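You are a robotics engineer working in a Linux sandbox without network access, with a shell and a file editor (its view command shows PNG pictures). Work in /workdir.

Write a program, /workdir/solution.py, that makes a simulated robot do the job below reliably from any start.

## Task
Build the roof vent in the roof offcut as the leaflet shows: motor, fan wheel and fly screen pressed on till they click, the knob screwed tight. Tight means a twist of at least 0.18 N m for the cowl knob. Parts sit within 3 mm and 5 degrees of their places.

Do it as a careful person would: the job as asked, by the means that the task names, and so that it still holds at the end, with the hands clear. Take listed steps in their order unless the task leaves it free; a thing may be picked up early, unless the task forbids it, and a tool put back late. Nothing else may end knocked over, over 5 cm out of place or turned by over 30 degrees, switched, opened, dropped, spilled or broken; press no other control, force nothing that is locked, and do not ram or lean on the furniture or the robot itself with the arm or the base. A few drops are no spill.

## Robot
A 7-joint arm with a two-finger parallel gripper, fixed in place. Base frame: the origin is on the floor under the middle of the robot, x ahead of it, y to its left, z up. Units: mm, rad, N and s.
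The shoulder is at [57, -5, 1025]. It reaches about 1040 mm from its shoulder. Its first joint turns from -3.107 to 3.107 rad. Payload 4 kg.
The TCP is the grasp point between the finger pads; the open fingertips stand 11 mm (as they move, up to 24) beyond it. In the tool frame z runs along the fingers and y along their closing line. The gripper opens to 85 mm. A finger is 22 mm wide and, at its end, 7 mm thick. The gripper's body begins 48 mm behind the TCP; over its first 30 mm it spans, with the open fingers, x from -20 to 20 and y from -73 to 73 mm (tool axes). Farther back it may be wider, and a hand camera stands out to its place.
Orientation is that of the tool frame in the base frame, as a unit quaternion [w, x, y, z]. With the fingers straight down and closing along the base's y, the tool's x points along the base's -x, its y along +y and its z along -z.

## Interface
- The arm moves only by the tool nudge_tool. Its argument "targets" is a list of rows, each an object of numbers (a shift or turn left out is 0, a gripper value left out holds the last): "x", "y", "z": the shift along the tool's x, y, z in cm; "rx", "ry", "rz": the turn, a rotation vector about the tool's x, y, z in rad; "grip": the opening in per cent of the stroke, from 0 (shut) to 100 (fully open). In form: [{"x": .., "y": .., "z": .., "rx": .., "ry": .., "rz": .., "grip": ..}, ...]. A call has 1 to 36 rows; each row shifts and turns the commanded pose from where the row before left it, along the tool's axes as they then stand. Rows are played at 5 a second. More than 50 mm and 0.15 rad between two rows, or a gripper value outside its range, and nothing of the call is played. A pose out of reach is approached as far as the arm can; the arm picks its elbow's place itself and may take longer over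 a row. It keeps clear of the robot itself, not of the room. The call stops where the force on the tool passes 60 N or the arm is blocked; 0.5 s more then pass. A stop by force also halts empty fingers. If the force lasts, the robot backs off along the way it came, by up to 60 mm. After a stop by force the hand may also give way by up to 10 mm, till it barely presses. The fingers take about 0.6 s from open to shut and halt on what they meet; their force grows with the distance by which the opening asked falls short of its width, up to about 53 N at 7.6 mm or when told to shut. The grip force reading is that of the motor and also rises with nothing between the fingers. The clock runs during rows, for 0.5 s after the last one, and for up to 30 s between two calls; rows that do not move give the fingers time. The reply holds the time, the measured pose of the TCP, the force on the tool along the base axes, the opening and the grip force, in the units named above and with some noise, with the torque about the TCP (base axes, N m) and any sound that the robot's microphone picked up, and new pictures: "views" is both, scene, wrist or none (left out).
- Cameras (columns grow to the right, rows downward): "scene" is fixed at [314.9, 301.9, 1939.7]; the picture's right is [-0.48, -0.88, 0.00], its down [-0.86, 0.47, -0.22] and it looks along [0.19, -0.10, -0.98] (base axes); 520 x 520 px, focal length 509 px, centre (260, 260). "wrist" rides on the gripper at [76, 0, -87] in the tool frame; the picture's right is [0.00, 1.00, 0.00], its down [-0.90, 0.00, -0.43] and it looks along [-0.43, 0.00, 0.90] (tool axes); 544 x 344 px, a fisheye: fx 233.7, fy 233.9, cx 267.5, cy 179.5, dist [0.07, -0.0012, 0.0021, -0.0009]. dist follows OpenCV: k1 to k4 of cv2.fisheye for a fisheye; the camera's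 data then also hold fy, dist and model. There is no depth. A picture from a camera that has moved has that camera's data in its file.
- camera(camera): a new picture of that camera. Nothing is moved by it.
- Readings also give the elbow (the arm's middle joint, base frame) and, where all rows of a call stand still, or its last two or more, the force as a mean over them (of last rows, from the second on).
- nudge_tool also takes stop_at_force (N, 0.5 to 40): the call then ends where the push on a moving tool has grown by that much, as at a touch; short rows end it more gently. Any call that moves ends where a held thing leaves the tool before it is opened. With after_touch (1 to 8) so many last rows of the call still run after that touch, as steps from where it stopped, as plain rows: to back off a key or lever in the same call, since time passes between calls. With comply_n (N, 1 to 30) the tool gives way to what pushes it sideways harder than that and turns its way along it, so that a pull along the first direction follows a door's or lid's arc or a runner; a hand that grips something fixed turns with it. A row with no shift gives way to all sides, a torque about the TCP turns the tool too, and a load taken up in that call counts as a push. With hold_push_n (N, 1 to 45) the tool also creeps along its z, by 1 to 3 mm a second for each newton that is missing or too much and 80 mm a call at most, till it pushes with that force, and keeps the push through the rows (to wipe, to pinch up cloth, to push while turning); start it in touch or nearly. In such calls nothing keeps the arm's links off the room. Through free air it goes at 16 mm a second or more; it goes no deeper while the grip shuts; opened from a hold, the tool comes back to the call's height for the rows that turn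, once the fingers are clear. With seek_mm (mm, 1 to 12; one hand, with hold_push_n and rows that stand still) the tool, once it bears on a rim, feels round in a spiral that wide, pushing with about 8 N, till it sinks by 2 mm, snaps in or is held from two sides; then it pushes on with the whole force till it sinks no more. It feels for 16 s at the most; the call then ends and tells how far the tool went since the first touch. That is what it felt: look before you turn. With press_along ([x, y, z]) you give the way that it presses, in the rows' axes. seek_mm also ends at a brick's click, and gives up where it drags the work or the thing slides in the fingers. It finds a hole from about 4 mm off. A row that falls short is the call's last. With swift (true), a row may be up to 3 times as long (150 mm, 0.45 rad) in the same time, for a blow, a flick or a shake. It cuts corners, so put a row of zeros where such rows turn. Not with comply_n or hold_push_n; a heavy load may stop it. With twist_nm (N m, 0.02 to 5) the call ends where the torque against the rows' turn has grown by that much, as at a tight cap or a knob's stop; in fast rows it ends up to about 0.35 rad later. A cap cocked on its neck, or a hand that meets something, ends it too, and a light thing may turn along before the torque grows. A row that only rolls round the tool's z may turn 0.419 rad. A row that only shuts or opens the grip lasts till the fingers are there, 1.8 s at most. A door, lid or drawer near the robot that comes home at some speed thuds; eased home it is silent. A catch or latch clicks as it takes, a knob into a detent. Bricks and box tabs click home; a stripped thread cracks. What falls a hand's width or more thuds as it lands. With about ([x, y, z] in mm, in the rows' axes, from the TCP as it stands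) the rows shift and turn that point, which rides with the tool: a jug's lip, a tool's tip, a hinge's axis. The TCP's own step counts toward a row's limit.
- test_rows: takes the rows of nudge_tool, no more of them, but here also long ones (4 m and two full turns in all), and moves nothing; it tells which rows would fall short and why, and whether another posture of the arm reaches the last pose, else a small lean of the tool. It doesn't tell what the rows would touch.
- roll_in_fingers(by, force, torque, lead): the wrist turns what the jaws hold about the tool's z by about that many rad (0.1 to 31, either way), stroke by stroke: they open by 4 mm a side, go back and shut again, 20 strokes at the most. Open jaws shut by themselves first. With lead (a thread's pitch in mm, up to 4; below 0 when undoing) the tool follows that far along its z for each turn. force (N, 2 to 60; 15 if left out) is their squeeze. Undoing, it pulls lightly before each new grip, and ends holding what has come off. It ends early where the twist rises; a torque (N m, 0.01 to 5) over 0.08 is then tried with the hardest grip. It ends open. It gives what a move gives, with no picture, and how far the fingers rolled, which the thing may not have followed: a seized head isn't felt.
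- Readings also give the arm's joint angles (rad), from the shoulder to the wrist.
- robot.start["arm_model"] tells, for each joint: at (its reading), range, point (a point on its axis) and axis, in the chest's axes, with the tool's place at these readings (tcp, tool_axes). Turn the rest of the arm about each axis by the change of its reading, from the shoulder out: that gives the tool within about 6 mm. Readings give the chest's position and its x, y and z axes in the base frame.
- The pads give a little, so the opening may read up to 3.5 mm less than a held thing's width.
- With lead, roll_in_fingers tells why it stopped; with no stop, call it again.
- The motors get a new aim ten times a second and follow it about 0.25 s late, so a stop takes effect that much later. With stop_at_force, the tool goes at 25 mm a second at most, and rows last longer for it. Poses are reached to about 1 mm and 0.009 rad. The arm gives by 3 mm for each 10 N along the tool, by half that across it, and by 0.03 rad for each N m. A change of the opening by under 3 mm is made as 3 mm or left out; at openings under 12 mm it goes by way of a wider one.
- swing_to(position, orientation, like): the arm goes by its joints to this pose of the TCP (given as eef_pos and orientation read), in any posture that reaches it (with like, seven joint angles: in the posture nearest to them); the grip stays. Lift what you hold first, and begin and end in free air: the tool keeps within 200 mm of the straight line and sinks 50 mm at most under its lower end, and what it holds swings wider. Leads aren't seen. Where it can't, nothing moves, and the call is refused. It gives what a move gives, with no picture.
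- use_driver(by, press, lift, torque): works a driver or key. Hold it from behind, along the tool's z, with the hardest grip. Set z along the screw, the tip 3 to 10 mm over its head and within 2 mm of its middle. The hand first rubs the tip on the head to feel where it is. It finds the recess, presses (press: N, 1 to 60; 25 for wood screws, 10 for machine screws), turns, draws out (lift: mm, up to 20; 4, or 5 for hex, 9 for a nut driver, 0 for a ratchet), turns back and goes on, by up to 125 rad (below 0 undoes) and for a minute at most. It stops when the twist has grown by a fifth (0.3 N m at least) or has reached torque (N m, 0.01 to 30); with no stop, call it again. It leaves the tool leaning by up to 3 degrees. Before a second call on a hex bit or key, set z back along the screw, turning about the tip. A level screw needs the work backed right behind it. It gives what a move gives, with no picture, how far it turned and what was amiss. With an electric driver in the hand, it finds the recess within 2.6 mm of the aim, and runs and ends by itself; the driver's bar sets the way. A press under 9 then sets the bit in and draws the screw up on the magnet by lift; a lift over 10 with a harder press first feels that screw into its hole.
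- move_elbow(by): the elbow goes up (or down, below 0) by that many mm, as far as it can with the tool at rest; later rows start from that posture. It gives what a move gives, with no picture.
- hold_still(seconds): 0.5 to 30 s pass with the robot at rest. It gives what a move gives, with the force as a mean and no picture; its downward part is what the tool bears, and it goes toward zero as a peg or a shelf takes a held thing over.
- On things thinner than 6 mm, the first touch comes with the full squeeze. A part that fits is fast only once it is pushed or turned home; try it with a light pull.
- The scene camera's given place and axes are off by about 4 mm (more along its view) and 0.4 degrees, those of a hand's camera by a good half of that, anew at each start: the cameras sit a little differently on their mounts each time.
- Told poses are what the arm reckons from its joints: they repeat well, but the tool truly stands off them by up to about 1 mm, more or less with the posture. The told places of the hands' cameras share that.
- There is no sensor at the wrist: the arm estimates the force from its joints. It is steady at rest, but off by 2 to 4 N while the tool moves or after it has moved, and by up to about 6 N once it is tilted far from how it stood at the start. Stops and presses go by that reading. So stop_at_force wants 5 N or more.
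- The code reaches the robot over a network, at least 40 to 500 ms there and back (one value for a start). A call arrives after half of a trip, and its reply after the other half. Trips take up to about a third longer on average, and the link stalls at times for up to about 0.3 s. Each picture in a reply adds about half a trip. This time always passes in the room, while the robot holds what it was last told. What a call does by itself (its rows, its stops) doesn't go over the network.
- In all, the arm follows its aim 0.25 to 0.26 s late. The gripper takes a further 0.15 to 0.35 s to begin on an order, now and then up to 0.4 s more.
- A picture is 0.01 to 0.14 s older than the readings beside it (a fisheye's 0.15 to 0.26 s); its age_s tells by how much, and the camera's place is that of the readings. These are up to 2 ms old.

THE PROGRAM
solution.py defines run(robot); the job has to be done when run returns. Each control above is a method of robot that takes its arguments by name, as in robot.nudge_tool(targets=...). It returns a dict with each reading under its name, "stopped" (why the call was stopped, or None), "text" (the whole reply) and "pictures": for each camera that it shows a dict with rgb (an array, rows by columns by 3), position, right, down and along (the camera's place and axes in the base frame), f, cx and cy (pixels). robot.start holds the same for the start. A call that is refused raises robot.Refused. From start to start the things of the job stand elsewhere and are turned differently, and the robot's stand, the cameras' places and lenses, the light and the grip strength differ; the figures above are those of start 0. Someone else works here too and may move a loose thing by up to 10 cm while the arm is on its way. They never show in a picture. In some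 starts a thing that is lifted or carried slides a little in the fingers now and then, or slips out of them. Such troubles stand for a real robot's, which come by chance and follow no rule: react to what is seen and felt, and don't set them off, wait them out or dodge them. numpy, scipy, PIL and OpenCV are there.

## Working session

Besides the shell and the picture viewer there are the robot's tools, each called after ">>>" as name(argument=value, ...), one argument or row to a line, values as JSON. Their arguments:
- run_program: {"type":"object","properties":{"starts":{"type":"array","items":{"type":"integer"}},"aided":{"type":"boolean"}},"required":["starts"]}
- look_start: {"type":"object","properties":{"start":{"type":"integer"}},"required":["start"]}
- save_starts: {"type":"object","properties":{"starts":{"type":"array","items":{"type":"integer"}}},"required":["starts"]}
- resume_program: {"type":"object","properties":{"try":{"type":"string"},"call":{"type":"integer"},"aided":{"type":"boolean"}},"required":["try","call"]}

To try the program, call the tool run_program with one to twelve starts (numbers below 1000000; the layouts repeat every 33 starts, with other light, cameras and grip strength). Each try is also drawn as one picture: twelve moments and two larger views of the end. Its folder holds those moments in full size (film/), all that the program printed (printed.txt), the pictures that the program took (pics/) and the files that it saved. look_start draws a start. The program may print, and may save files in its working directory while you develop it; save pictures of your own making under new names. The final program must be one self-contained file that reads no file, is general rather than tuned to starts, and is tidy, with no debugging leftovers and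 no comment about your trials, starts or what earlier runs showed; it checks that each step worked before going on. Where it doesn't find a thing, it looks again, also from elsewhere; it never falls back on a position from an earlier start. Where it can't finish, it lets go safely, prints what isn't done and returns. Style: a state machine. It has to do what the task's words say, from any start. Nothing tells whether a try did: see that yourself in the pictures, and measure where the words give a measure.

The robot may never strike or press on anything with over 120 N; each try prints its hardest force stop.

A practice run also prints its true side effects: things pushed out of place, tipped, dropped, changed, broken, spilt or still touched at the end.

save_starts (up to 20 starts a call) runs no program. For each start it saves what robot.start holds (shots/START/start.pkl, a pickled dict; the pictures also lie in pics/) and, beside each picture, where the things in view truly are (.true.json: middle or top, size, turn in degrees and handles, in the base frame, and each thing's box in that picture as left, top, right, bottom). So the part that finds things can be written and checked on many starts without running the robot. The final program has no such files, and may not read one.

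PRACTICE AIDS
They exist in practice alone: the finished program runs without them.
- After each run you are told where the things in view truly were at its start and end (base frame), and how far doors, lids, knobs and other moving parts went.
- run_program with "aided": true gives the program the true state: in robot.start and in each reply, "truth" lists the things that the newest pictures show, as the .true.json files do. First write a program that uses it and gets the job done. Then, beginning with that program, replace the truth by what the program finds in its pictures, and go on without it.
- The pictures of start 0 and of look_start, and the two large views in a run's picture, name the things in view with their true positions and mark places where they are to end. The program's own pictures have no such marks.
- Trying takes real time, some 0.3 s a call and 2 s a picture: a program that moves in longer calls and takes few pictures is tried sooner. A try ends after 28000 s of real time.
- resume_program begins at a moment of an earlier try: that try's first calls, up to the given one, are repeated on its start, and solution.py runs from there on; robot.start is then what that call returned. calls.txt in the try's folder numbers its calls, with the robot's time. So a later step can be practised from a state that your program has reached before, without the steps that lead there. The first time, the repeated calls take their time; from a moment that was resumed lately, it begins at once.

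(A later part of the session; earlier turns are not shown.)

>>> run_program(
  starts=[1041,1045,1048,1049,1050,1051,1052,1053,1054,1055,1056,1057],
)

```text
start 1041: the program ran to its end; ended at 714 s after 362 calls; force stops 0; side effects: none; picture: runs/049_start1041/film.png
truly, at the start (base frame, mm): square seal middle [565.0, 423.0, 854.0], turned -1.0 degrees; vent body middle [785.0, 478.0, 876.0], turned -18.0 degrees; vent cowl middle [741.0, -188.0, 870.0], turned -176.0 degrees; fan motor middle [499.0, 37.0, 864.0], turned -178.0 degrees; fan wheel middle [477.0, 179.0, 861.0], turned -4.0 degrees; fly screen middle [550.0, -72.0, 886.0], turned 89.0 degrees; cowl knob middle [510.0, -179.0, 859.0], turned -117.0 degrees; roof offcut middle [665.0, 150.0, 870.0], turned -90.0 degrees
truly, at the end (base frame, mm): vent body middle [665.0, 150.0, 908.0], turned -1.0 degrees; vent cowl middle [665.0, 150.0, 967.0], turned -153.0 degrees; cowl knob middle [665.0, 150.0, 997.0], turned -110.0 degrees; roof offcut middle [665.0, 150.0, 870.0], turned -90.0 degrees; vent leaflet middle [891.0, 138.0, 983.0], turned -88.0 degrees
vent body: it has been moved
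The vent is built; the knob took a twist of 0.41 N m.

start 1045: the program ran to its end; ended at 738 s after 417 calls; force stops 0; side effects: none; picture: runs/049_start1045/film.png
truly, at the start (base frame, mm): square seal middle [505.0, 483.0, 854.0], turned 126.0 degrees; vent body middle [715.0, 572.0, 876.0], turned -150.0 degrees; vent cowl middle [650.0, -50.0, 870.0], turned -90.0 degrees; fan motor middle [455.0, 106.0, 864.0], turned 107.0 degrees; fan wheel middle [425.0, 248.0, 861.0], turned -146.0 degrees; fly screen middle [449.0, -72.0, 886.0], turned -26.0 degrees; cowl knob middle [490.0, -224.0, 859.0], turned 61.0 degrees; roof offcut middle [615.0, 200.0, 870.0], turned -90.0 degrees; vent leaflet middle [849.0, 200.0, 983.0], turned -90.0 degrees
truly, at the end (base frame, mm): vent body middle [615.0, 200.0, 908.0], turned 90.0 degrees; vent cowl middle [615.0, 199.0, 967.0], turned -68.0 degrees; cowl knob middle [615.0, 200.0, 997.0], turned 79.0 degrees; roof offcut middle [615.0, 200.0, 870.0], turned -90.0 degrees; vent leaflet middle [849.0, 200.0, 983.0], turned -90.0 degrees
fan motor: it slipped out of the fingers
fan motor: it slipped out of the fingers
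The vent is built; the knob took a twist of 0.49 N m.

start 1048: the program ran to its end; ended at 554 s after 338 calls; force stops 0; side effects: none; picture: runs/049_start1048/film.png
truly, at the start (base frame, mm): square seal middle [377.0, 589.0, 854.0], turned 179.0 degrees; vent body middle [546.0, 466.0, 876.0], turned -99.0 degrees; vent cowl middle [678.0, -81.0, 870.0], turned -74.0 degrees; fan motor middle [323.0, 158.0, 864.0], turned -6.0 degrees; fan wheel middle [317.0, 245.0, 861.0], turned 166.0 degrees; fly screen middle [388.0, 12.0, 886.0], turned 56.0 degrees; cowl knob middle [514.0, 30.0, 859.0], turned 60.0 degrees
truly, at the end (base frame, mm): vent body middle [515.0, 250.0, 908.0], turned 179.0 degrees; vent cowl middle [515.0, 249.0, 967.0], turned -30.0 degrees; cowl knob middle [515.0, 250.0, 997.0], turned 67.0 degrees; roof offcut middle [515.0, 250.0, 870.0], turned -90.0 degrees; vent leaflet middle [749.0, 250.0, 983.0], turned -90.0 degrees
The vent is built; the knob took a twist of 0.65 N m.

start 1049: the program ran to its end; ended at 595 s after 338 calls; force stops 0; side effects: none; picture: runs/049_start1049/film.png
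truly, at the start (base frame, mm): square seal middle [133.0, 618.0, 854.0], turned 127.0 degrees; vent body middle [292.0, 733.0, 876.0], turned 153.0 degrees; vent cowl middle [715.0, 138.0, 870.0], turned 149.0 degrees; fan motor middle [402.0, 152.0, 864.0], turned 130.0 degrees; fan wheel middle [246.0, 297.0, 861.0], turned 46.0 degrees; fly screen middle [523.0, 224.0, 886.0], turned -68.0 degrees; cowl knob middle [345.0, 216.0, 859.0], turned 127.0 degrees; roof offcut middle [400.0, 399.0, 870.0], turned -45.0 degrees; vent leaflet middle [575.0, 548.0, 983.0], turned -46.0 degrees
truly, at the end (base frame, mm): vent body middle [399.0, 399.0, 908.0], turned 134.0 degrees; vent cowl middle [399.0, 399.0, 967.0], turned -166.0 degrees; cowl knob middle [399.0, 399.0, 997.0], turned 132.0 degrees; roof offcut middle [400.0, 399.0, 870.0], turned -45.0 degrees; vent leaflet middle [575.0, 548.0, 983.0], turned -46.0 degrees
fan motor: it slipped out of the fingers
The vent is built; the knob took a twist of 0.36 N m.

start 1050: the program ran to its end; ended at 649 s after 371 calls; force stops 0; side effects: none; picture: runs/049_start1050/film.png
truly, at the start (base frame, mm): square seal middle [517.0, 456.0, 854.0], turned 24.0 degrees; vent body middle [738.0, 511.0, 876.0], turned 121.0 degrees; vent cowl middle [742.0, -219.0, 870.0], turned 70.0 degrees; fan motor middle [426.0, -10.0, 864.0], turned -175.0 degrees; fan wheel middle [484.0, 256.0, 861.0], turned 125.0 degrees; fly screen middle [528.0, -40.0, 886.0], turned -90.0 degrees; cowl knob middle [469.0, -185.0, 859.0], turned 11.0 degrees; roof offcut middle [665.0, 150.0, 870.0], turned -90.0 degrees
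truly, at the end (base frame, mm): square seal middle [665.0, 151.0, 894.0], turned 0.0 degrees; vent body middle [665.0, 150.0, 908.0], turned 89.0 degrees; vent cowl middle [665.0, 151.0, 967.0], turned 109.0 degrees; cowl knob middle [665.0, 150.0, 997.0], turned 49.0 degrees; roof offcut middle [665.0, 150.0, 870.0], turned -90.0 degrees; vent leaflet middle [888.0, 146.0, 983.0], turned -88.0 degrees
vent body: it is not where it was
vent cowl: it slipped out of the fingers
The vent is built; the knob took a twist of 0.51 N m.

start 1051: the program ran to its end; ended at 649 s after 342 calls; force stops 0; side effects: none; picture: runs/049_start1051/film.png
truly, at the start (base frame, mm): square seal middle [479.0, 424.0, 854.0], turned -94.0 degrees; vent body middle [709.0, 490.0, 876.0], turned 61.0 degrees; vent cowl middle [668.0, -254.0, 870.0], turned -59.0 degrees; fan motor middle [452.0, 274.0, 864.0], turned 137.0 degrees; fan wheel middle [424.0, 159.0, 861.0], turned 31.0 degrees; fly screen middle [443.0, -60.0, 886.0], turned -95.0 degrees; cowl knob middle [441.0, -186.0, 859.0], turned -32.0 degrees
truly, at the end (base frame, mm): vent body middle [614.0, 151.0, 908.0], turned 90.0 degrees; vent cowl middle [614.0, 150.0, 967.0], turned -15.0 degrees; cowl knob middle [614.0, 151.0, 997.0], turned -12.0 degrees; roof offcut middle [615.0, 150.0, 870.0], turned -90.0 degrees; vent leaflet middle [842.0, 148.0, 983.0], turned -90.0 degrees
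vent cowl: it slipped out of the fingers
The vent is built; the knob took a twist of 0.40 N m.

start 1052: the program ran to its end; ended at 559 s after 327 calls; force stops 0; side effects: none; picture: runs/049_start1052/film.png
truly, at the start (base frame, mm): square seal middle [475.0, 427.0, 854.0], turned -69.0 degrees; vent body middle [665.0, 403.0, 876.0], turned 92.0 degrees; vent cowl middle [671.0, -268.0, 870.0], turned -66.0 degrees; fan motor middle [527.0, 286.0, 864.0], turned 126.0 degrees; fan wheel middle [434.0, 156.0, 861.0], turned 3.0 degrees; fly screen middle [459.0, -161.0, 886.0], turned 22.0 degrees; cowl knob middle [659.0, -63.0, 859.0], turned 30.0 degrees
truly, at the end (base frame, mm): vent body middle [615.0, 100.0, 908.0], turned 89.0 degrees; vent cowl middle [614.0, 100.0, 967.0], turned -22.0 degrees; cowl knob middle [615.0, 100.0, 997.0], turned 97.0 degrees; roof offcut middle [615.0, 100.0, 870.0], turned -90.0 degrees; vent leaflet middle [849.0, 100.0, 983.0], turned -90.0 degrees
The vent is built; the knob took a twist of 0.38 N m.

start 1053: the program ran to its end; ended at 550 s after 318 calls; force stops 0; side effects: none; picture: runs/049_start1053/film.png
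truly, at the start (base frame, mm): square seal middle [508.0, 438.0, 854.0], turned 178.0 degrees; vent body middle [705.0, 487.0, 876.0], turned -16.0 degrees; vent cowl middle [647.0, -126.0, 870.0], turned -92.0 degrees; fan motor middle [436.0, 6.0, 864.0], turned -8.0 degrees; fan wheel middle [442.0, 111.0, 861.0], turned -105.0 degrees; fly screen middle [478.0, -124.0, 886.0], turned 0.0 degrees; cowl knob middle [454.0, -234.0, 859.0], turned 108.0 degrees
truly, at the end (base frame, mm): vent body middle [615.0, 150.0, 908.0], turned -91.0 degrees; vent cowl middle [615.0, 150.0, 967.0], turned -69.0 degrees; cowl knob middle [615.0, 150.0, 997.0], turned 121.0 degrees; roof offcut middle [615.0, 150.0, 870.0], turned -90.0 degrees; vent leaflet middle [849.0, 150.0, 983.0], turned -90.0 degrees
The vent is built; the knob took a twist of 0.54 N m.

start 1054: the program ran to its end; ended at 629 s after 338 calls; force stops 0; side effects: none; picture: runs/049_start1054/film.png
truly, at the start (base frame, mm): square seal middle [460.0, 593.0, 854.0], turned -167.0 degrees; vent body middle [651.0, 516.0, 876.0], turned -101.0 degrees; vent cowl middle [610.0, -139.0, 870.0], turned -11.0 degrees; fan motor middle [450.0, 238.0, 864.0], turned -2.0 degrees; fan wheel middle [429.0, 423.0, 861.0], turned 151.0 degrees; fly screen middle [415.0, -74.0, 886.0], turned 176.0 degrees; cowl knob middle [428.0, 185.0, 859.0], turned 170.0 degrees; roof offcut middle [615.0, 250.0, 870.0], turned -90.0 degrees
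truly, at the end (base frame, mm): vent body middle [615.0, 250.0, 908.0], turned -91.0 degrees; vent cowl middle [615.0, 250.0, 967.0], turned 33.0 degrees; cowl knob middle [615.0, 250.0, 997.0], turned 157.0 degrees; roof offcut middle [615.0, 250.0, 870.0], turned -90.0 degrees; vent leaflet middle [849.0, 250.0, 983.0], turned -90.0 degrees
The vent is built; the knob took a twist of 0.56 N m.

start 1055: the program ran to its end; ended at 727 s after 331 calls; force stops 0; side effects: none; picture: runs/049_start1055/film.png
truly, at the start (base frame, mm): square seal middle [448.0, 571.0, 854.0], turned -131.0 degrees; vent body middle [649.0, 536.0, 876.0], turned 174.0 degrees; vent cowl middle [572.0, -140.0, 870.0], turned 8.0 degrees; fan motor middle [449.0, 24.0, 864.0], turned -120.0 degrees; fan wheel middle [421.0, 336.0, 861.0], turned -58.0 degrees; fly screen middle [611.0, 38.0, 886.0], turned 9.0 degrees; cowl knob middle [420.0, 121.0, 859.0], turned 125.0 degrees
truly, at the end (base frame, mm): vent body middle [615.0, 300.0, 908.0], turned 179.0 degrees; vent cowl middle [614.0, 300.0, 967.0], turned 52.0 degrees; cowl knob middle [615.0, 300.0, 997.0], turned 132.0 degrees; roof offcut middle [615.0, 300.0, 870.0], turned -90.0 degrees; vent leaflet middle [847.0, 341.0, 983.0], turned -89.0 degrees
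The vent is built; the knob took a twist of 0.35 N m.

start 1056: the program ran to its end; ended at 607 s after 347 calls; force stops 0; side effects: none; picture: runs/049_start1056/film.png
truly, at the start (base frame, mm): square seal middle [538.0, 534.0, 854.0], turned -139.0 degrees; vent body middle [730.0, 446.0, 876.0], turned -4.0 degrees; vent cowl middle [700.0, -50.0, 870.0], turned -90.0 degrees; fan motor middle [500.0, 353.0, 864.0], turned -106.0 degrees; fan wheel middle [492.0, 48.0, 861.0], turned -179.0 degrees; fly screen middle [464.0, -100.0, 886.0], turned 158.0 degrees; cowl knob middle [670.0, -170.0, 859.0], turned 87.0 degrees
truly, at the end (base frame, mm): vent body middle [665.0, 200.0, 908.0], turned -1.0 degrees; vent cowl middle [664.0, 200.0, 967.0], turned -68.0 degrees; cowl knob middle [665.0, 200.0, 997.0], turned 77.0 degrees; roof offcut middle [665.0, 200.0, 870.0], turned -90.0 degrees; vent leaflet middle [897.0, 130.0, 983.0], turned -90.0 degrees
fan wheel: it has been moved
fan wheel: it is not where it was
fly screen: it slipped out of the fingers
The vent is built; the knob took a twist of 0.54 N m.

start 1057: the program ran to its end; ended at 580 s after 349 calls; force stops 0; side effects: none; picture: runs/049_start1057/film.png
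truly, at the start (base frame, mm): square seal middle [358.0, 555.0, 854.0], turned 105.0 degrees; vent body middle [597.0, 614.0, 876.0], turned 121.0 degrees; vent cowl middle [680.0, -103.0, 870.0], turned 139.0 degrees; fan motor middle [369.0, 136.0, 864.0], turned 158.0 degrees; fan wheel middle [314.0, 296.0, 861.0], turned -46.0 degrees; fly screen middle [375.0, 31.0, 886.0], turned 178.0 degrees; cowl knob middle [510.0, -72.0, 859.0], turned 41.0 degrees; roof offcut middle [515.0, 250.0, 870.0], turned -90.0 degrees
truly, at the end (base frame, mm): vent body middle [515.0, 250.0, 908.0], turned 179.0 degrees; vent cowl middle [516.0, 250.0, 967.0], turned -176.0 degrees; cowl knob middle [515.0, 250.0, 997.0], turned 65.0 degrees; roof offcut middle [515.0, 250.0, 870.0], turned -90.0 degrees; vent leaflet middle [735.0, 266.0, 983.0], turned -89.0 degrees
fan motor: it slipped out of the fingers
The vent is built; the knob took a twist of 0.42 N m.
```

View /workdir/runs/049_start1056/film.png

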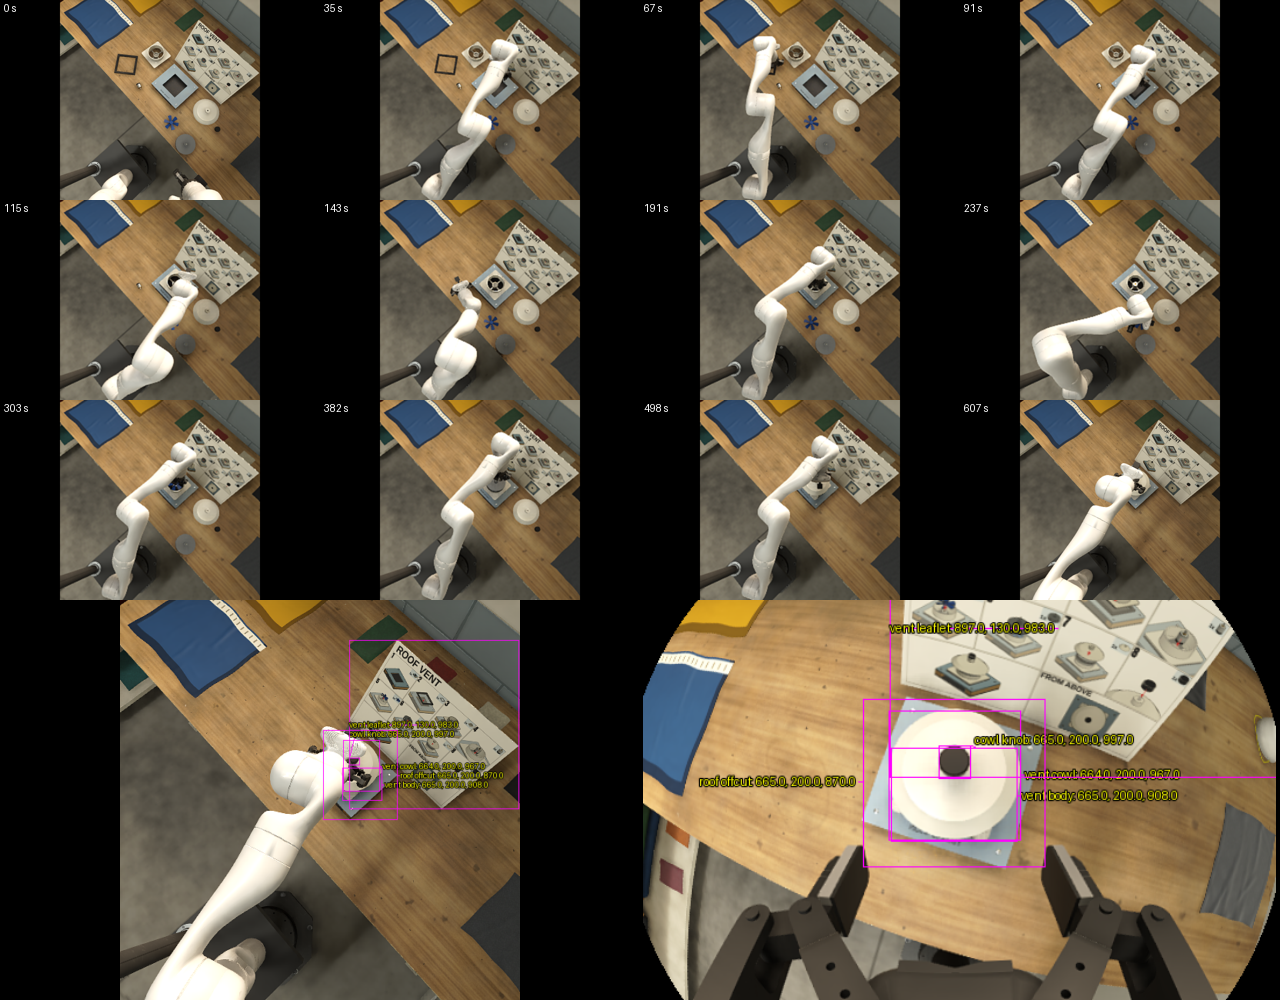

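```bash
cd /workdir && cat runs/03[789]_*/printed.txt runs/04[79]_*/printed.txt | grep -v "^The vent\|square seal: it was not seen" | sort | uniq -c | sort -rn | cut -c1-150; echo; for d in runs/0[0-3]*/; do [ -f $d/log.txt ] && ! grep -q INJECT $d/log.txt && grep -h "it slipped" $d/log.txt; done | sort | uniq -c
```

```text
     14 fan motor: it was not seen for certain
     11 fan motor: it slipped out of the fingers
      8 vent cowl: it slipped out of the fingers
      6 vent body: it is not where it was
      4 fan motor: it is not where it was
      3 square seal: it slipped out of the fingers
      3 square seal: it is not where it was
      3 fly screen: it slipped out of the fingers
      3 fan motor: it has been moved
      2 square seal: it has been moved
      2 fly screen: it is not where it was
      2 Not done (it was not seen for certain): square seal, vent body, fan motor, fan wheel, fly screen, vent cowl, cowl knob
      1 vent body: it has been moved
      1 square seal: no grasp has room and is in reach
      1 fly screen: it has been moved
      1 fan wheel: it is not where it was
      1 fan wheel: it has been moved
      1 fan motor: it is not in its place
      1 Not done (it was not seen for certain): fan motor, fan wheel, fly screen, vent cowl, cowl knob

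      3 fan motor: it slipped out of the fingers
      2 fan wheel: it slipped out of the fingers
      3 fly screen: it slipped out of the fingers
      5 square seal: it slipped out of the fingers
      2 vent body: it slipped out of the fingers
      1 vent cowl: it slipped out of the fingers
```

>>> run_program(
  starts=[1058,1059,1060,1061,1062,1063,1064,1065,1066,1067,1068,1069],
)

```text
start 1058: the program ran to its end; ended at 568 s after 329 calls; force stops 0; side effects: none; picture: runs/050_start1058/film.png
truly, at the start (base frame, mm): square seal middle [529.0, 380.0, 854.0], turned 152.0 degrees; vent body middle [749.0, 499.0, 876.0], turned -122.0 degrees; vent cowl middle [642.0, -102.0, 870.0], turned 89.0 degrees; fan motor middle [481.0, 43.0, 864.0], turned 73.0 degrees; fan wheel middle [463.0, 148.0, 861.0], turned 8.0 degrees; fly screen middle [505.0, -276.0, 886.0], turned 178.0 degrees; cowl knob middle [502.0, -43.0, 859.0], turned 140.0 degrees; roof offcut middle [665.0, 150.0, 870.0], turned -90.0 degrees
truly, at the end (base frame, mm): square seal middle [666.0, 150.0, 894.0], turned 90.0 degrees; vent body middle [665.0, 150.0, 908.0], turned 180.0 degrees; vent cowl middle [665.0, 150.0, 967.0], turned 111.0 degrees; cowl knob middle [665.0, 150.0, 997.0], turned 134.0 degrees; roof offcut middle [665.0, 150.0, 870.0], turned -90.0 degrees; vent leaflet middle [896.0, 169.0, 983.0], turned -90.0 degrees
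The vent is built; the knob took a twist of 0.57 N m.

start 1059: the program ran to its end; ended at 704 s after 397 calls; force stops 0; side effects: none; picture: runs/050_start1059/film.png
truly, at the start (base frame, mm): square seal middle [548.0, 403.0, 854.0], turned -162.0 degrees; vent body middle [853.0, 505.0, 876.0], turned 125.0 degrees; vent cowl middle [739.0, -147.0, 870.0], turned -82.0 degrees; fan motor middle [690.0, 339.0, 864.0], turned -34.0 degrees; fan wheel middle [498.0, 167.0, 861.0], turned 112.0 degrees; fly screen middle [551.0, -111.0, 886.0], turned -87.0 degrees; cowl knob middle [497.0, -209.0, 859.0], turned 129.0 degrees
truly, at the end (base frame, mm): vent body middle [715.0, 150.0, 908.0], turned 89.0 degrees; vent cowl middle [715.0, 151.0, 967.0], turned -62.0 degrees; cowl knob middle [715.0, 150.0, 997.0], turned 146.0 degrees; roof offcut middle [715.0, 150.0, 870.0], turned -90.0 degrees; vent leaflet middle [949.0, 150.0, 983.0], turned -90.0 degrees
cowl knob: the arm fell short
cowl knob: it is not tight
The vent is built; the knob took a twist of 0.62 N m.

start 1060: the program ran to its end; ended at 618 s after 381 calls; force stops 0; side effects: none; picture: runs/050_start1060/film.png
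truly, at the start (base frame, mm): square seal middle [534.0, 495.0, 854.0], turned -95.0 degrees; vent body middle [701.0, 517.0, 876.0], turned -94.0 degrees; vent cowl middle [700.0, 0.0, 870.0], turned -90.0 degrees; fan motor middle [710.0, -149.0, 864.0], turned 13.0 degrees; fan wheel middle [490.0, 342.0, 861.0], turned 72.0 degrees; fly screen middle [517.0, 46.0, 886.0], turned 94.0 degrees; cowl knob middle [530.0, -147.0, 859.0], turned 70.0 degrees
truly, at the end (base frame, mm): vent body middle [665.0, 250.0, 908.0], turned -91.0 degrees; vent cowl middle [664.0, 251.0, 967.0], turned -68.0 degrees; cowl knob middle [665.0, 250.0, 997.0], turned 87.0 degrees; roof offcut middle [665.0, 250.0, 870.0], turned -90.0 degrees; vent leaflet middle [896.0, 257.0, 983.0], turned -90.0 degrees
The vent is built; the knob took a twist of 0.65 N m.

start 1061: the program ran to its end; ended at 730 s after 386 calls; force stops 0; side effects: none; picture: runs/050_start1061/film.png
truly, at the start (base frame, mm): square seal middle [467.0, 425.0, 854.0], turned 88.0 degrees; vent body middle [691.0, 577.0, 876.0], turned 40.0 degrees; vent cowl middle [685.0, -163.0, 870.0], turned 172.0 degrees; fan motor middle [616.0, 411.0, 864.0], turned -54.0 degrees; fan wheel middle [438.0, 122.0, 861.0], turned -39.0 degrees; fly screen middle [474.0, -17.0, 886.0], turned 3.0 degrees; cowl knob middle [512.0, -163.0, 859.0], turned 4.0 degrees; lining carpet piece middle [652.0, -482.0, 851.0], its own corners [[530.0, -357.0, 854.0], [525.0, -595.0, 851.0], [766.0, -602.0, 852.0], [771.0, -363.0, 851.0]], 100% lying open
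truly, at the end (base frame, mm): vent body middle [615.0, 200.0, 908.0], turned 89.0 degrees; vent cowl middle [615.0, 201.0, 967.0], turned -144.0 degrees; cowl knob middle [615.0, 200.0, 997.0], turned 22.0 degrees; roof offcut middle [615.0, 200.0, 870.0], turned -90.0 degrees; vent leaflet middle [835.0, 200.0, 983.0], turned -88.0 degrees
square seal: it slipped out of the fingers
fan motor: it slipped out of the fingers
The vent is built; the knob took a twist of 0.53 N m.

start 1062: the program ran to its end; ended at 620 s after 344 calls; force stops 0; side effects: none; picture: runs/050_start1062/film.png
truly, at the start (base frame, mm): square seal middle [458.0, 351.0, 854.0], turned 179.0 degrees; vent body middle [648.0, 393.0, 876.0], turned -102.0 degrees; vent cowl middle [771.0, -261.0, 870.0], turned -91.0 degrees; fan motor middle [582.0, -86.0, 864.0], turned 44.0 degrees; fan wheel middle [428.0, 114.0, 861.0], turned -156.0 degrees; fly screen middle [427.0, -127.0, 886.0], turned 26.0 degrees; cowl knob middle [519.0, -311.0, 859.0], turned -164.0 degrees; roof offcut middle [615.0, 100.0, 870.0], turned -90.0 degrees; vent leaflet middle [849.0, 100.0, 983.0], turned -90.0 degrees
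truly, at the end (base frame, mm): vent body middle [615.0, 100.0, 908.0], turned 179.0 degrees; vent cowl middle [615.0, 99.0, 967.0], turned -69.0 degrees; cowl knob middle [615.0, 100.0, 997.0], turned -133.0 degrees; roof offcut middle [615.0, 100.0, 870.0], turned -90.0 degrees; vent leaflet middle [849.0, 100.0, 983.0], turned -90.0 degrees
cowl knob: it has been moved
cowl knob: it is not where it was
The vent is built; the knob took a twist of 0.55 N m.

start 1063: the program ran to its end; ended at 579 s after 345 calls; force stops 0; side effects: none; picture: runs/050_start1063/film.png
truly, at the start (base frame, mm): square seal middle [469.0, 400.0, 854.0], turned -168.0 degrees; vent body middle [679.0, 513.0, 876.0], turned -58.0 degrees; vent cowl middle [633.0, -107.0, 870.0], turned -94.0 degrees; fan motor middle [546.0, -263.0, 864.0], turned -65.0 degrees; fan wheel middle [420.0, 145.0, 861.0], turned -46.0 degrees; fly screen middle [462.0, -58.0, 886.0], turned -95.0 degrees; cowl knob middle [408.0, -211.0, 859.0], turned -132.0 degrees; roof offcut middle [615.0, 150.0, 870.0], turned -90.0 degrees
truly, at the end (base frame, mm): vent body middle [615.0, 150.0, 908.0], turned -91.0 degrees; vent cowl middle [614.0, 151.0, 967.0], turned -72.0 degrees; cowl knob middle [615.0, 150.0, 997.0], turned -89.0 degrees; roof offcut middle [615.0, 150.0, 870.0], turned -90.0 degrees; vent leaflet middle [849.0, 150.0, 983.0], turned -90.0 degrees
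fly screen: it has been moved
fly screen: it is not where it was
The vent is built; the knob took a twist of 0.43 N m.

start 1064: the program ran to its end; ended at 576 s after 314 calls; force stops 0; side effects: none; picture: runs/050_start1064/film.png
truly, at the start (base frame, mm): square seal middle [571.0, 460.0, 854.0], turned 109.0 degrees; vent body middle [811.0, 486.0, 876.0], turned 2.0 degrees; vent cowl middle [654.0, -217.0, 870.0], turned -151.0 degrees; fan motor middle [508.0, 141.0, 864.0], turned -123.0 degrees; fan wheel middle [480.0, 295.0, 861.0], turned 22.0 degrees; fly screen middle [463.0, -143.0, 886.0], turned 95.0 degrees; cowl knob middle [455.0, 12.0, 859.0], turned -25.0 degrees; roof offcut middle [665.0, 150.0, 870.0], turned -90.0 degrees
truly, at the end (base frame, mm): vent body middle [665.0, 150.0, 908.0], turned -1.0 degrees; vent cowl middle [664.0, 150.0, 967.0], turned -130.0 degrees; cowl knob middle [665.0, 150.0, 997.0], turned -10.0 degrees; roof offcut middle [665.0, 150.0, 870.0], turned -90.0 degrees; vent leaflet middle [899.0, 150.0, 983.0], turned -90.0 degrees
The vent is built; the knob took a twist of 0.47 N m.

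start 1065: the program ran to its end; ended at 610 s after 342 calls; force stops 0; side effects: none; picture: runs/050_start1065/film.png
truly, at the start (base frame, mm): square seal middle [539.0, 525.0, 854.0], turned 174.0 degrees; vent body middle [749.0, 490.0, 876.0], turned 67.0 degrees; vent cowl middle [671.0, -64.0, 870.0], turned -87.0 degrees; fan motor middle [469.0, 213.0, 864.0], turned -148.0 degrees; fan wheel middle [510.0, 369.0, 861.0], turned 156.0 degrees; fly screen middle [476.0, -166.0, 886.0], turned 52.0 degrees; cowl knob middle [443.0, -315.0, 859.0], turned -94.0 degrees; roof offcut middle [665.0, 150.0, 870.0], turned -90.0 degrees; vent leaflet middle [899.0, 150.0, 983.0], turned -90.0 degrees
truly, at the end (base frame, mm): vent body middle [665.0, 150.0, 908.0], turned 89.0 degrees; vent cowl middle [665.0, 150.0, 967.0], turned -65.0 degrees; cowl knob middle [665.0, 150.0, 997.0], turned -41.0 degrees; roof offcut middle [665.0, 150.0, 870.0], turned -90.0 degrees; vent leaflet middle [899.0, 150.0, 983.0], turned -90.0 degrees
The vent is built; the knob took a twist of 0.41 N m.

start 1066: the program ran to its end; ended at 616 s after 356 calls; force stops 0; side effects: none; picture: runs/050_start1066/film.png
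truly, at the start (base frame, mm): square seal middle [503.0, 429.0, 854.0], turned -106.0 degrees; vent body middle [706.0, 508.0, 876.0], turned 53.0 degrees; vent cowl middle [681.0, -109.0, 870.0], turned -79.0 degrees; fan motor middle [487.0, 23.0, 864.0], turned 12.0 degrees; fan wheel middle [476.0, 130.0, 861.0], turned -170.0 degrees; fly screen middle [487.0, -94.0, 886.0], turned -131.0 degrees; cowl knob middle [522.0, -226.0, 859.0], turned 157.0 degrees; roof offcut middle [665.0, 150.0, 870.0], turned -90.0 degrees
truly, at the end (base frame, mm): square seal middle [665.0, 150.0, 894.0], turned 180.0 degrees; vent body middle [665.0, 150.0, 908.0], turned -1.0 degrees; vent cowl middle [665.0, 150.0, 967.0], turned -59.0 degrees; fly screen middle [665.0, 150.0, 962.0], turned -109.0 degrees; cowl knob middle [665.0, 150.0, 997.0], turned 174.0 degrees; roof offcut middle [665.0, 150.0, 870.0], turned -90.0 degrees; vent leaflet middle [899.0, 150.0, 983.0], turned -90.0 degrees
fan wheel: it has been moved
fan wheel: it is not where it was
The vent is built; the knob took a twist of 0.55 N m.

start 1067: the program ran to its end; ended at 605 s after 356 calls; force stops 0; side effects: none; picture: runs/050_start1067/film.png
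truly, at the start (base frame, mm): square seal middle [554.0, 444.0, 854.0], turned -5.0 degrees; vent body middle [769.0, 479.0, 876.0], turned -59.0 degrees; vent cowl middle [682.0, -72.0, 870.0], turned -88.0 degrees; fan motor middle [584.0, -226.0, 864.0], turned 14.0 degrees; fan wheel middle [483.0, 54.0, 861.0], turned 174.0 degrees; fly screen middle [474.0, -271.0, 886.0], turned -168.0 degrees; cowl knob middle [487.0, -81.0, 859.0], turned -20.0 degrees; roof offcut middle [665.0, 150.0, 870.0], turned -90.0 degrees
truly, at the end (base frame, mm): vent body middle [666.0, 150.0, 908.0], turned -90.0 degrees; vent cowl middle [666.0, 150.0, 967.0], turned -65.0 degrees; cowl knob middle [666.0, 150.0, 997.0], turned -9.0 degrees; roof offcut middle [665.0, 150.0, 870.0], turned -90.0 degrees; vent leaflet middle [899.0, 150.0, 983.0], turned -90.0 degrees
vent body: it slipped out of the fingers
The vent is built; the knob took a twist of 0.44 N m.

start 1068: the program ran to its end; ended at 603 s after 316 calls; force stops 0; side effects: none; picture: runs/050_start1068/film.png
truly, at the start (base frame, mm): square seal middle [445.0, 429.0, 854.0], turned -86.0 degrees; vent body middle [633.0, 400.0, 876.0], turned -1.0 degrees; vent cowl middle [626.0, -61.0, 870.0], turned -91.0 degrees; fan motor middle [467.0, 223.0, 864.0], turned 110.0 degrees; fan wheel middle [440.0, 87.0, 861.0], turned 75.0 degrees; fly screen middle [414.0, -67.0, 886.0], turned 92.0 degrees; cowl knob middle [652.0, -229.0, 859.0], turned 62.0 degrees; roof offcut middle [615.0, 150.0, 870.0], turned -90.0 degrees
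truly, at the end (base frame, mm): vent body middle [616.0, 150.0, 908.0], turned 0.0 degrees; vent cowl middle [616.0, 149.0, 967.0], turned -68.0 degrees; cowl knob middle [616.0, 150.0, 997.0], turned 77.0 degrees; roof offcut middle [615.0, 150.0, 870.0], turned -90.0 degrees; vent leaflet middle [849.0, 150.0, 983.0], turned -90.0 degrees
The vent is built; the knob took a twist of 0.45 N m.

start 1069: the program ran to its end; ended at 529 s after 317 calls; force stops 0; side effects: none; picture: runs/050_start1069/film.png
truly, at the start (base frame, mm): square seal middle [399.0, 450.0, 854.0], turned -91.0 degrees; vent body middle [589.0, 631.0, 876.0], turned 32.0 degrees; vent cowl middle [574.0, -2.0, 870.0], turned 156.0 degrees; fan motor middle [387.0, 135.0, 864.0], turned -14.0 degrees; fan wheel middle [382.0, 258.0, 861.0], turned -82.0 degrees; fly screen middle [370.0, 16.0, 886.0], turned -85.0 degrees; cowl knob middle [347.0, -145.0, 859.0], turned -87.0 degrees
truly, at the end (base frame, mm): vent body middle [565.0, 250.0, 908.0], turned -1.0 degrees; vent cowl middle [565.0, 250.0, 967.0], turned 178.0 degrees; cowl knob middle [565.0, 250.0, 997.0], turned -30.0 degrees; roof offcut middle [565.0, 250.0, 870.0], turned -90.0 degrees; vent leaflet middle [799.0, 250.0, 983.0], turned -90.0 degrees
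The vent is built; the knob took a twist of 0.40 N m.
```

>>> run_program(
  starts=[1070,1071,1072,1073,1074,1075,1076,1077,1078,1079,1080,1081],
)

```text
start 1070: the program ran to its end; ended at 824 s after 402 calls; force stops 0; side effects: none; picture: runs/051_start1070/film.png
truly, at the start (base frame, mm): square seal middle [570.0, 393.0, 854.0], turned -178.0 degrees; vent body middle [741.0, 354.0, 876.0], turned -86.0 degrees; vent cowl middle [742.0, -165.0, 870.0], turned -79.0 degrees; fan motor middle [550.0, 32.0, 864.0], turned -144.0 degrees; fan wheel middle [536.0, 217.0, 861.0], turned -95.0 degrees; fly screen middle [566.0, -101.0, 886.0], turned -85.0 degrees; cowl knob middle [577.0, -220.0, 859.0], turned -121.0 degrees
truly, at the end (base frame, mm): vent body middle [715.0, 100.0, 908.0], turned -91.0 degrees; vent cowl middle [716.0, 99.0, 967.0], turned -63.0 degrees; cowl knob middle [715.0, 100.0, 997.0], turned -89.0 degrees; roof offcut middle [715.0, 100.0, 870.0], turned -90.0 degrees; vent leaflet middle [949.0, 100.0, 983.0], turned -90.0 degrees
fan motor: it slipped out of the fingers
fan motor: it was not seen for certain
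The vent is built; the knob took a twist of 0.48 N m.

start 1071: the program ran to its end; ended at 582 s after 347 calls; force stops 0; side effects: none; picture: runs/051_start1071/film.png
truly, at the start (base frame, mm): square seal middle [557.0, 445.0, 854.0], turned -39.0 degrees; vent body middle [772.0, 469.0, 876.0], turned -3.0 degrees; vent cowl middle [750.0, -100.0, 870.0], turned -90.0 degrees; fan motor middle [504.0, 131.0, 864.0], turned -169.0 degrees; fan wheel middle [531.0, 263.0, 861.0], turned 164.0 degrees; fly screen middle [580.0, -57.0, 886.0], turned -4.0 degrees; cowl knob middle [688.0, -246.0, 859.0], turned 61.0 degrees; roof offcut middle [715.0, 150.0, 870.0], turned -90.0 degrees
truly, at the end (base frame, mm): vent body middle [715.0, 150.0, 908.0], turned -1.0 degrees; vent cowl middle [715.0, 150.0, 967.0], turned -67.0 degrees; cowl knob middle [715.0, 150.0, 997.0], turned 74.0 degrees; roof offcut middle [715.0, 150.0, 870.0], turned -90.0 degrees; vent leaflet middle [949.0, 150.0, 983.0], turned -90.0 degrees
The vent is built; the knob took a twist of 0.43 N m.

start 1072: the program ran to its end; ended at 554 s after 336 calls; force stops 0; side effects: none; picture: runs/051_start1072/film.png
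truly, at the start (base frame, mm): square seal middle [494.0, 319.0, 854.0], turned 63.0 degrees; vent body middle [695.0, 441.0, 876.0], turned -110.0 degrees; vent cowl middle [638.0, -259.0, 870.0], turned -9.0 degrees; fan motor middle [487.0, -52.0, 864.0], turned 89.0 degrees; fan wheel middle [356.0, 51.0, 861.0], turned -63.0 degrees; fly screen middle [436.0, -342.0, 886.0], turned 67.0 degrees; cowl knob middle [404.0, -166.0, 859.0], turned 165.0 degrees; roof offcut middle [565.0, 100.0, 870.0], turned -90.0 degrees
truly, at the end (base frame, mm): vent body middle [565.0, 100.0, 908.0], turned 179.0 degrees; vent cowl middle [565.0, 101.0, 967.0], turned 36.0 degrees; cowl knob middle [565.0, 100.0, 997.0], turned -160.0 degrees; vent leaflet middle [784.0, 90.0, 983.0], turned -91.0 degrees; roof offcut middle [565.0, 100.0, 870.0], turned -90.0 degrees
The vent is built; the knob took a twist of 0.51 N m.

start 1073: the program ran to its end; ended at 658 s after 340 calls; force stops 0; side effects: none; picture: runs/051_start1073/film.png
truly, at the start (base frame, mm): square seal middle [394.0, 529.0, 854.0], turned 92.0 degrees; vent body middle [584.0, 584.0, 876.0], turned -53.0 degrees; vent cowl middle [553.0, 7.0, 870.0], turned -85.0 degrees; fan motor middle [400.0, 225.0, 864.0], turned 42.0 degrees; fan wheel middle [365.0, 331.0, 861.0], turned 27.0 degrees; fly screen middle [374.0, 36.0, 886.0], turned -89.0 degrees; cowl knob middle [391.0, 160.0, 859.0], turned 41.0 degrees; roof offcut middle [565.0, 300.0, 870.0], turned -90.0 degrees
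truly, at the end (base frame, mm): vent body middle [565.0, 300.0, 908.0], turned -91.0 degrees; vent cowl middle [566.0, 299.0, 967.0], turned -64.0 degrees; cowl knob middle [565.0, 300.0, 997.0], turned 32.0 degrees; roof offcut middle [565.0, 300.0, 870.0], turned -90.0 degrees; vent leaflet middle [799.0, 300.0, 983.0], turned -90.0 degrees
The vent is built; the knob took a twist of 0.50 N m.

start 1074: the program ran to its end; ended at 764 s after 398 calls; force stops 0; side effects: none; picture: runs/051_start1074/film.png
truly, at the start (base frame, mm): square seal middle [565.0, 423.0, 854.0], turned -1.0 degrees; vent body middle [785.0, 478.0, 876.0], turned -18.0 degrees; vent cowl middle [741.0, -188.0, 870.0], turned -176.0 degrees; fan motor middle [499.0, 37.0, 864.0], turned -178.0 degrees; fan wheel middle [477.0, 179.0, 861.0], turned -4.0 degrees; fly screen middle [550.0, -72.0, 886.0], turned 89.0 degrees; cowl knob middle [510.0, -179.0, 859.0], turned -117.0 degrees; roof offcut middle [665.0, 150.0, 870.0], turned -90.0 degrees
truly, at the end (base frame, mm): vent body middle [665.0, 150.0, 908.0], turned -1.0 degrees; vent cowl middle [665.0, 151.0, 967.0], turned -149.0 degrees; cowl knob middle [665.0, 150.0, 997.0], turned -109.0 degrees; roof offcut middle [665.0, 150.0, 870.0], turned -90.0 degrees; vent leaflet middle [891.0, 138.0, 983.0], turned -88.0 degrees
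square seal: it has been moved
square seal: it is not where it was
fan motor: it slipped out of the fingers
vent cowl: it slipped out of the fingers
The vent is built; the knob took a twist of 0.46 N m.

start 1075: the program ran to its end; ended at 631 s after 313 calls; force stops 0; side effects: none; picture: runs/051_start1075/film.png
truly, at the start (base frame, mm): square seal middle [419.0, 392.0, 854.0], turned 56.0 degrees; vent body middle [609.0, 374.0, 876.0], turned -177.0 degrees; vent cowl middle [591.0, -193.0, 870.0], turned -90.0 degrees; fan motor middle [371.0, 18.0, 864.0], turned 53.0 degrees; fan wheel middle [376.0, 196.0, 861.0], turned -81.0 degrees; fly screen middle [411.0, -124.0, 886.0], turned -87.0 degrees; cowl knob middle [417.0, -279.0, 859.0], turned 60.0 degrees
truly, at the end (base frame, mm): vent body middle [565.0, 100.0, 908.0], turned 179.0 degrees; vent cowl middle [565.0, 100.0, 967.0], turned -68.0 degrees; cowl knob middle [565.0, 100.0, 997.0], turned 83.0 degrees; roof offcut middle [565.0, 100.0, 870.0], turned -90.0 degrees; vent leaflet middle [797.0, 92.0, 983.0], turned -90.0 degrees
The vent is built; the knob took a twist of 0.36 N m.

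start 1076: the program ran to its end; ended at 744 s after 363 calls; force stops 0; side effects: none; picture: runs/051_start1076/film.png
truly, at the start (base frame, mm): square seal middle [450.0, 496.0, 854.0], turned 170.0 degrees; vent body middle [629.0, 408.0, 876.0], turned -100.0 degrees; vent cowl middle [646.0, -66.0, 870.0], turned 93.0 degrees; fan motor middle [418.0, 237.0, 864.0], turned 45.0 degrees; fan wheel middle [430.0, 76.0, 861.0], turned 83.0 degrees; fly screen middle [432.0, -122.0, 886.0], turned -84.0 degrees; cowl knob middle [656.0, -243.0, 859.0], turned -85.0 degrees; roof offcut middle [615.0, 150.0, 870.0], turned -90.0 degrees
truly, at the end (base frame, mm): vent body middle [615.0, 150.0, 908.0], turned -91.0 degrees; vent cowl middle [615.0, 150.0, 967.0], turned 115.0 degrees; cowl knob middle [615.0, 150.0, 997.0], turned -69.0 degrees; roof offcut middle [615.0, 150.0, 870.0], turned -90.0 degrees; vent leaflet middle [849.0, 150.0, 983.0], turned -90.0 degrees
square seal: it has been moved
square seal: it is not where it was
The vent is built; the knob took a twist of 0.40 N m.

start 1077: the program ran to its end; ended at 600 s after 322 calls; force stops 0; side effects: none; picture: runs/051_start1077/film.png
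truly, at the start (base frame, mm): square seal middle [495.0, 494.0, 854.0], turned -120.0 degrees; vent body middle [685.0, 394.0, 876.0], turned 5.0 degrees; vent cowl middle [711.0, -164.0, 870.0], turned -96.0 degrees; fan motor middle [607.0, -28.0, 864.0], turned 99.0 degrees; fan wheel middle [482.0, 257.0, 861.0], turned 80.0 degrees; fly screen middle [500.0, -60.0, 886.0], turned -4.0 degrees; cowl knob middle [508.0, -201.0, 859.0], turned 104.0 degrees; roof offcut middle [665.0, 150.0, 870.0], turned -90.0 degrees
truly, at the end (base frame, mm): square seal middle [665.0, 150.0, 894.0], turned 180.0 degrees; vent body middle [665.0, 150.0, 908.0], turned -1.0 degrees; vent cowl middle [664.0, 150.0, 967.0], turned -74.0 degrees; cowl knob middle [665.0, 150.0, 997.0], turned 130.0 degrees; roof offcut middle [665.0, 150.0, 870.0], turned -90.0 degrees; vent leaflet middle [881.0, 160.0, 983.0], turned -89.0 degrees
vent body: it is not where it was
The vent is built; the knob took a twist of 0.45 N m.

start 1078: the program ran to its end; ended at 597 s after 362 calls; force stops 0; side effects: none; picture: runs/051_start1078/film.png
truly, at the start (base frame, mm): square seal middle [505.0, 483.0, 854.0], turned 126.0 degrees; vent body middle [715.0, 572.0, 876.0], turned -150.0 degrees; vent cowl middle [650.0, -50.0, 870.0], turned -90.0 degrees; fan motor middle [455.0, 106.0, 864.0], turned 107.0 degrees; fan wheel middle [425.0, 248.0, 861.0], turned -146.0 degrees; fly screen middle [449.0, -72.0, 886.0], turned -26.0 degrees; cowl knob middle [490.0, -224.0, 859.0], turned 61.0 degrees
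truly, at the end (base frame, mm): vent body middle [615.0, 200.0, 908.0], turned 89.0 degrees; vent cowl middle [615.0, 199.0, 967.0], turned -68.0 degrees; cowl knob middle [615.0, 200.0, 997.0], turned 83.0 degrees; roof offcut middle [615.0, 200.0, 870.0], turned -90.0 degrees; vent leaflet middle [849.0, 200.0, 983.0], turned -90.0 degrees
The vent is built; the knob took a twist of 0.41 N m.

start 1079: the program ran to its end; ended at 612 s after 341 calls; force stops 0; side effects: none; picture: runs/051_start1079/film.png
truly, at the start (base frame, mm): square seal middle [491.0, 398.0, 854.0], turned -27.0 degrees; vent body middle [695.0, 435.0, 876.0], turned 159.0 degrees; vent cowl middle [650.0, -150.0, 870.0], turned -90.0 degrees; fan motor middle [430.0, 9.0, 864.0], turned 13.0 degrees; fan wheel middle [426.0, 152.0, 861.0], turned -48.0 degrees; fly screen middle [639.0, -369.0, 886.0], turned -53.0 degrees; cowl knob middle [469.0, -221.0, 859.0], turned -61.0 degrees; roof offcut middle [615.0, 100.0, 870.0], turned -90.0 degrees
truly, at the end (base frame, mm): vent body middle [615.0, 100.0, 908.0], turned 89.0 degrees; vent cowl middle [615.0, 101.0, 967.0], turned -68.0 degrees; cowl knob middle [615.0, 100.0, 997.0], turned -38.0 degrees; roof offcut middle [615.0, 100.0, 870.0], turned -90.0 degrees; vent leaflet middle [849.0, 100.0, 983.0], turned -90.0 degrees
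The vent is built; the knob took a twist of 0.52 N m.

start 1080: the program ran to its end; ended at 584 s after 338 calls; force stops 0; side effects: none; picture: runs/051_start1080/film.png
truly, at the start (base frame, mm): square seal middle [437.0, 506.0, 854.0], turned -92.0 degrees; vent body middle [622.0, 525.0, 876.0], turned 109.0 degrees; vent cowl middle [657.0, -156.0, 870.0], turned -93.0 degrees; fan motor middle [527.0, 386.0, 864.0], turned -165.0 degrees; fan wheel middle [483.0, -78.0, 861.0], turned 9.0 degrees; fly screen middle [415.0, 93.0, 886.0], turned 35.0 degrees; cowl knob middle [550.0, 17.0, 859.0], turned 94.0 degrees
truly, at the end (base frame, mm): vent body middle [615.0, 200.0, 908.0], turned 89.0 degrees; vent cowl middle [615.0, 200.0, 967.0], turned -48.0 degrees; cowl knob middle [615.0, 200.0, 997.0], turned 96.0 degrees; roof offcut middle [615.0, 200.0, 870.0], turned -90.0 degrees; vent leaflet middle [840.0, 289.0, 983.0], turned -92.0 degrees
vent cowl: it slipped out of the fingers
The vent is built; the knob took a twist of 0.43 N m.

start 1081: the program ran to its end; ended at 638 s after 357 calls; force stops 0; side effects: none; picture: runs/051_start1081/film.png
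truly, at the start (base frame, mm): square seal middle [377.0, 589.0, 854.0], turned 179.0 degrees; vent body middle [546.0, 466.0, 876.0], turned -99.0 degrees; vent cowl middle [678.0, -81.0, 870.0], turned -74.0 degrees; fan motor middle [323.0, 158.0, 864.0], turned -6.0 degrees; fan wheel middle [317.0, 245.0, 861.0], turned 166.0 degrees; fly screen middle [388.0, 12.0, 886.0], turned 56.0 degrees; cowl knob middle [514.0, 30.0, 859.0], turned 60.0 degrees; roof offcut middle [515.0, 250.0, 870.0], turned -90.0 degrees; vent leaflet middle [749.0, 250.0, 983.0], turned -90.0 degrees
truly, at the end (base frame, mm): vent body middle [515.0, 250.0, 908.0], turned 179.0 degrees; vent cowl middle [514.0, 250.0, 967.0], turned -52.0 degrees; cowl knob middle [515.0, 250.0, 997.0], turned 58.0 degrees; roof offcut middle [515.0, 250.0, 870.0], turned -90.0 degrees; vent leaflet middle [749.0, 250.0, 983.0], turned -90.0 degrees
vent body: it is not where it was
The vent is built; the knob took a twist of 0.58 N m.
```

```bash
cd /workdir && cmp solution.py runs/051_start1081/solution.py && cmp solution.py runs/049_start1041/solution.py && echo same; grep -n -i "open(\|pickle\|truth\|debug\|trial\|start [0-9]\|earlier\|TODO:" solution.py; grep -n "^import\|^from" solution.py; python3 -m pyflakes solution.py 2>&1 | head -5
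echo "tries with slips:"; grep -l "slipped" runs/049_*/printed.txt runs/05[01]_*/printed.txt | wc -l; cat runs/049_*/printed.txt runs/05[01]_*/printed.txt | grep slipped | sort | uniq -c; cat runs/049_*/printed.txt runs/05[01]_*/printed.txt | grep -c "The vent is built"; cat runs/049_*/printed.txt runs/05[01]_*/printed.txt | grep -o "0\.[0-9]* N m" | sort | sed -n '1p;$p'; cat runs/049_*/printed.txt runs/05[01]_*/printed.txt | grep -c "Not "; grep -n "swing_to" runs/050_start1059/calls.txt
```

```text
same
1138:        if self.todo:
1354:        if not self.todo:
7:import collections
8:import contextlib
9:import enum
10:import functools
11:import itertools
12:import math
14:import cv2
15:import numpy as np
16:from scipy.spatial.transform import Rotation
python3.13: No module named pyflakes
tries with slips:
11
      7 fan motor: it slipped out of the fingers
      1 fly screen: it slipped out of the fingers
      1 square seal: it slipped out of the fingers
      1 vent body: it slipped out of the fingers
      4 vent cowl: it slipped out of the fingers
36
0.35 N m
0.65 N m
0
2:2 9.9 s swing_to
350:350 587.8 s swing_to
```

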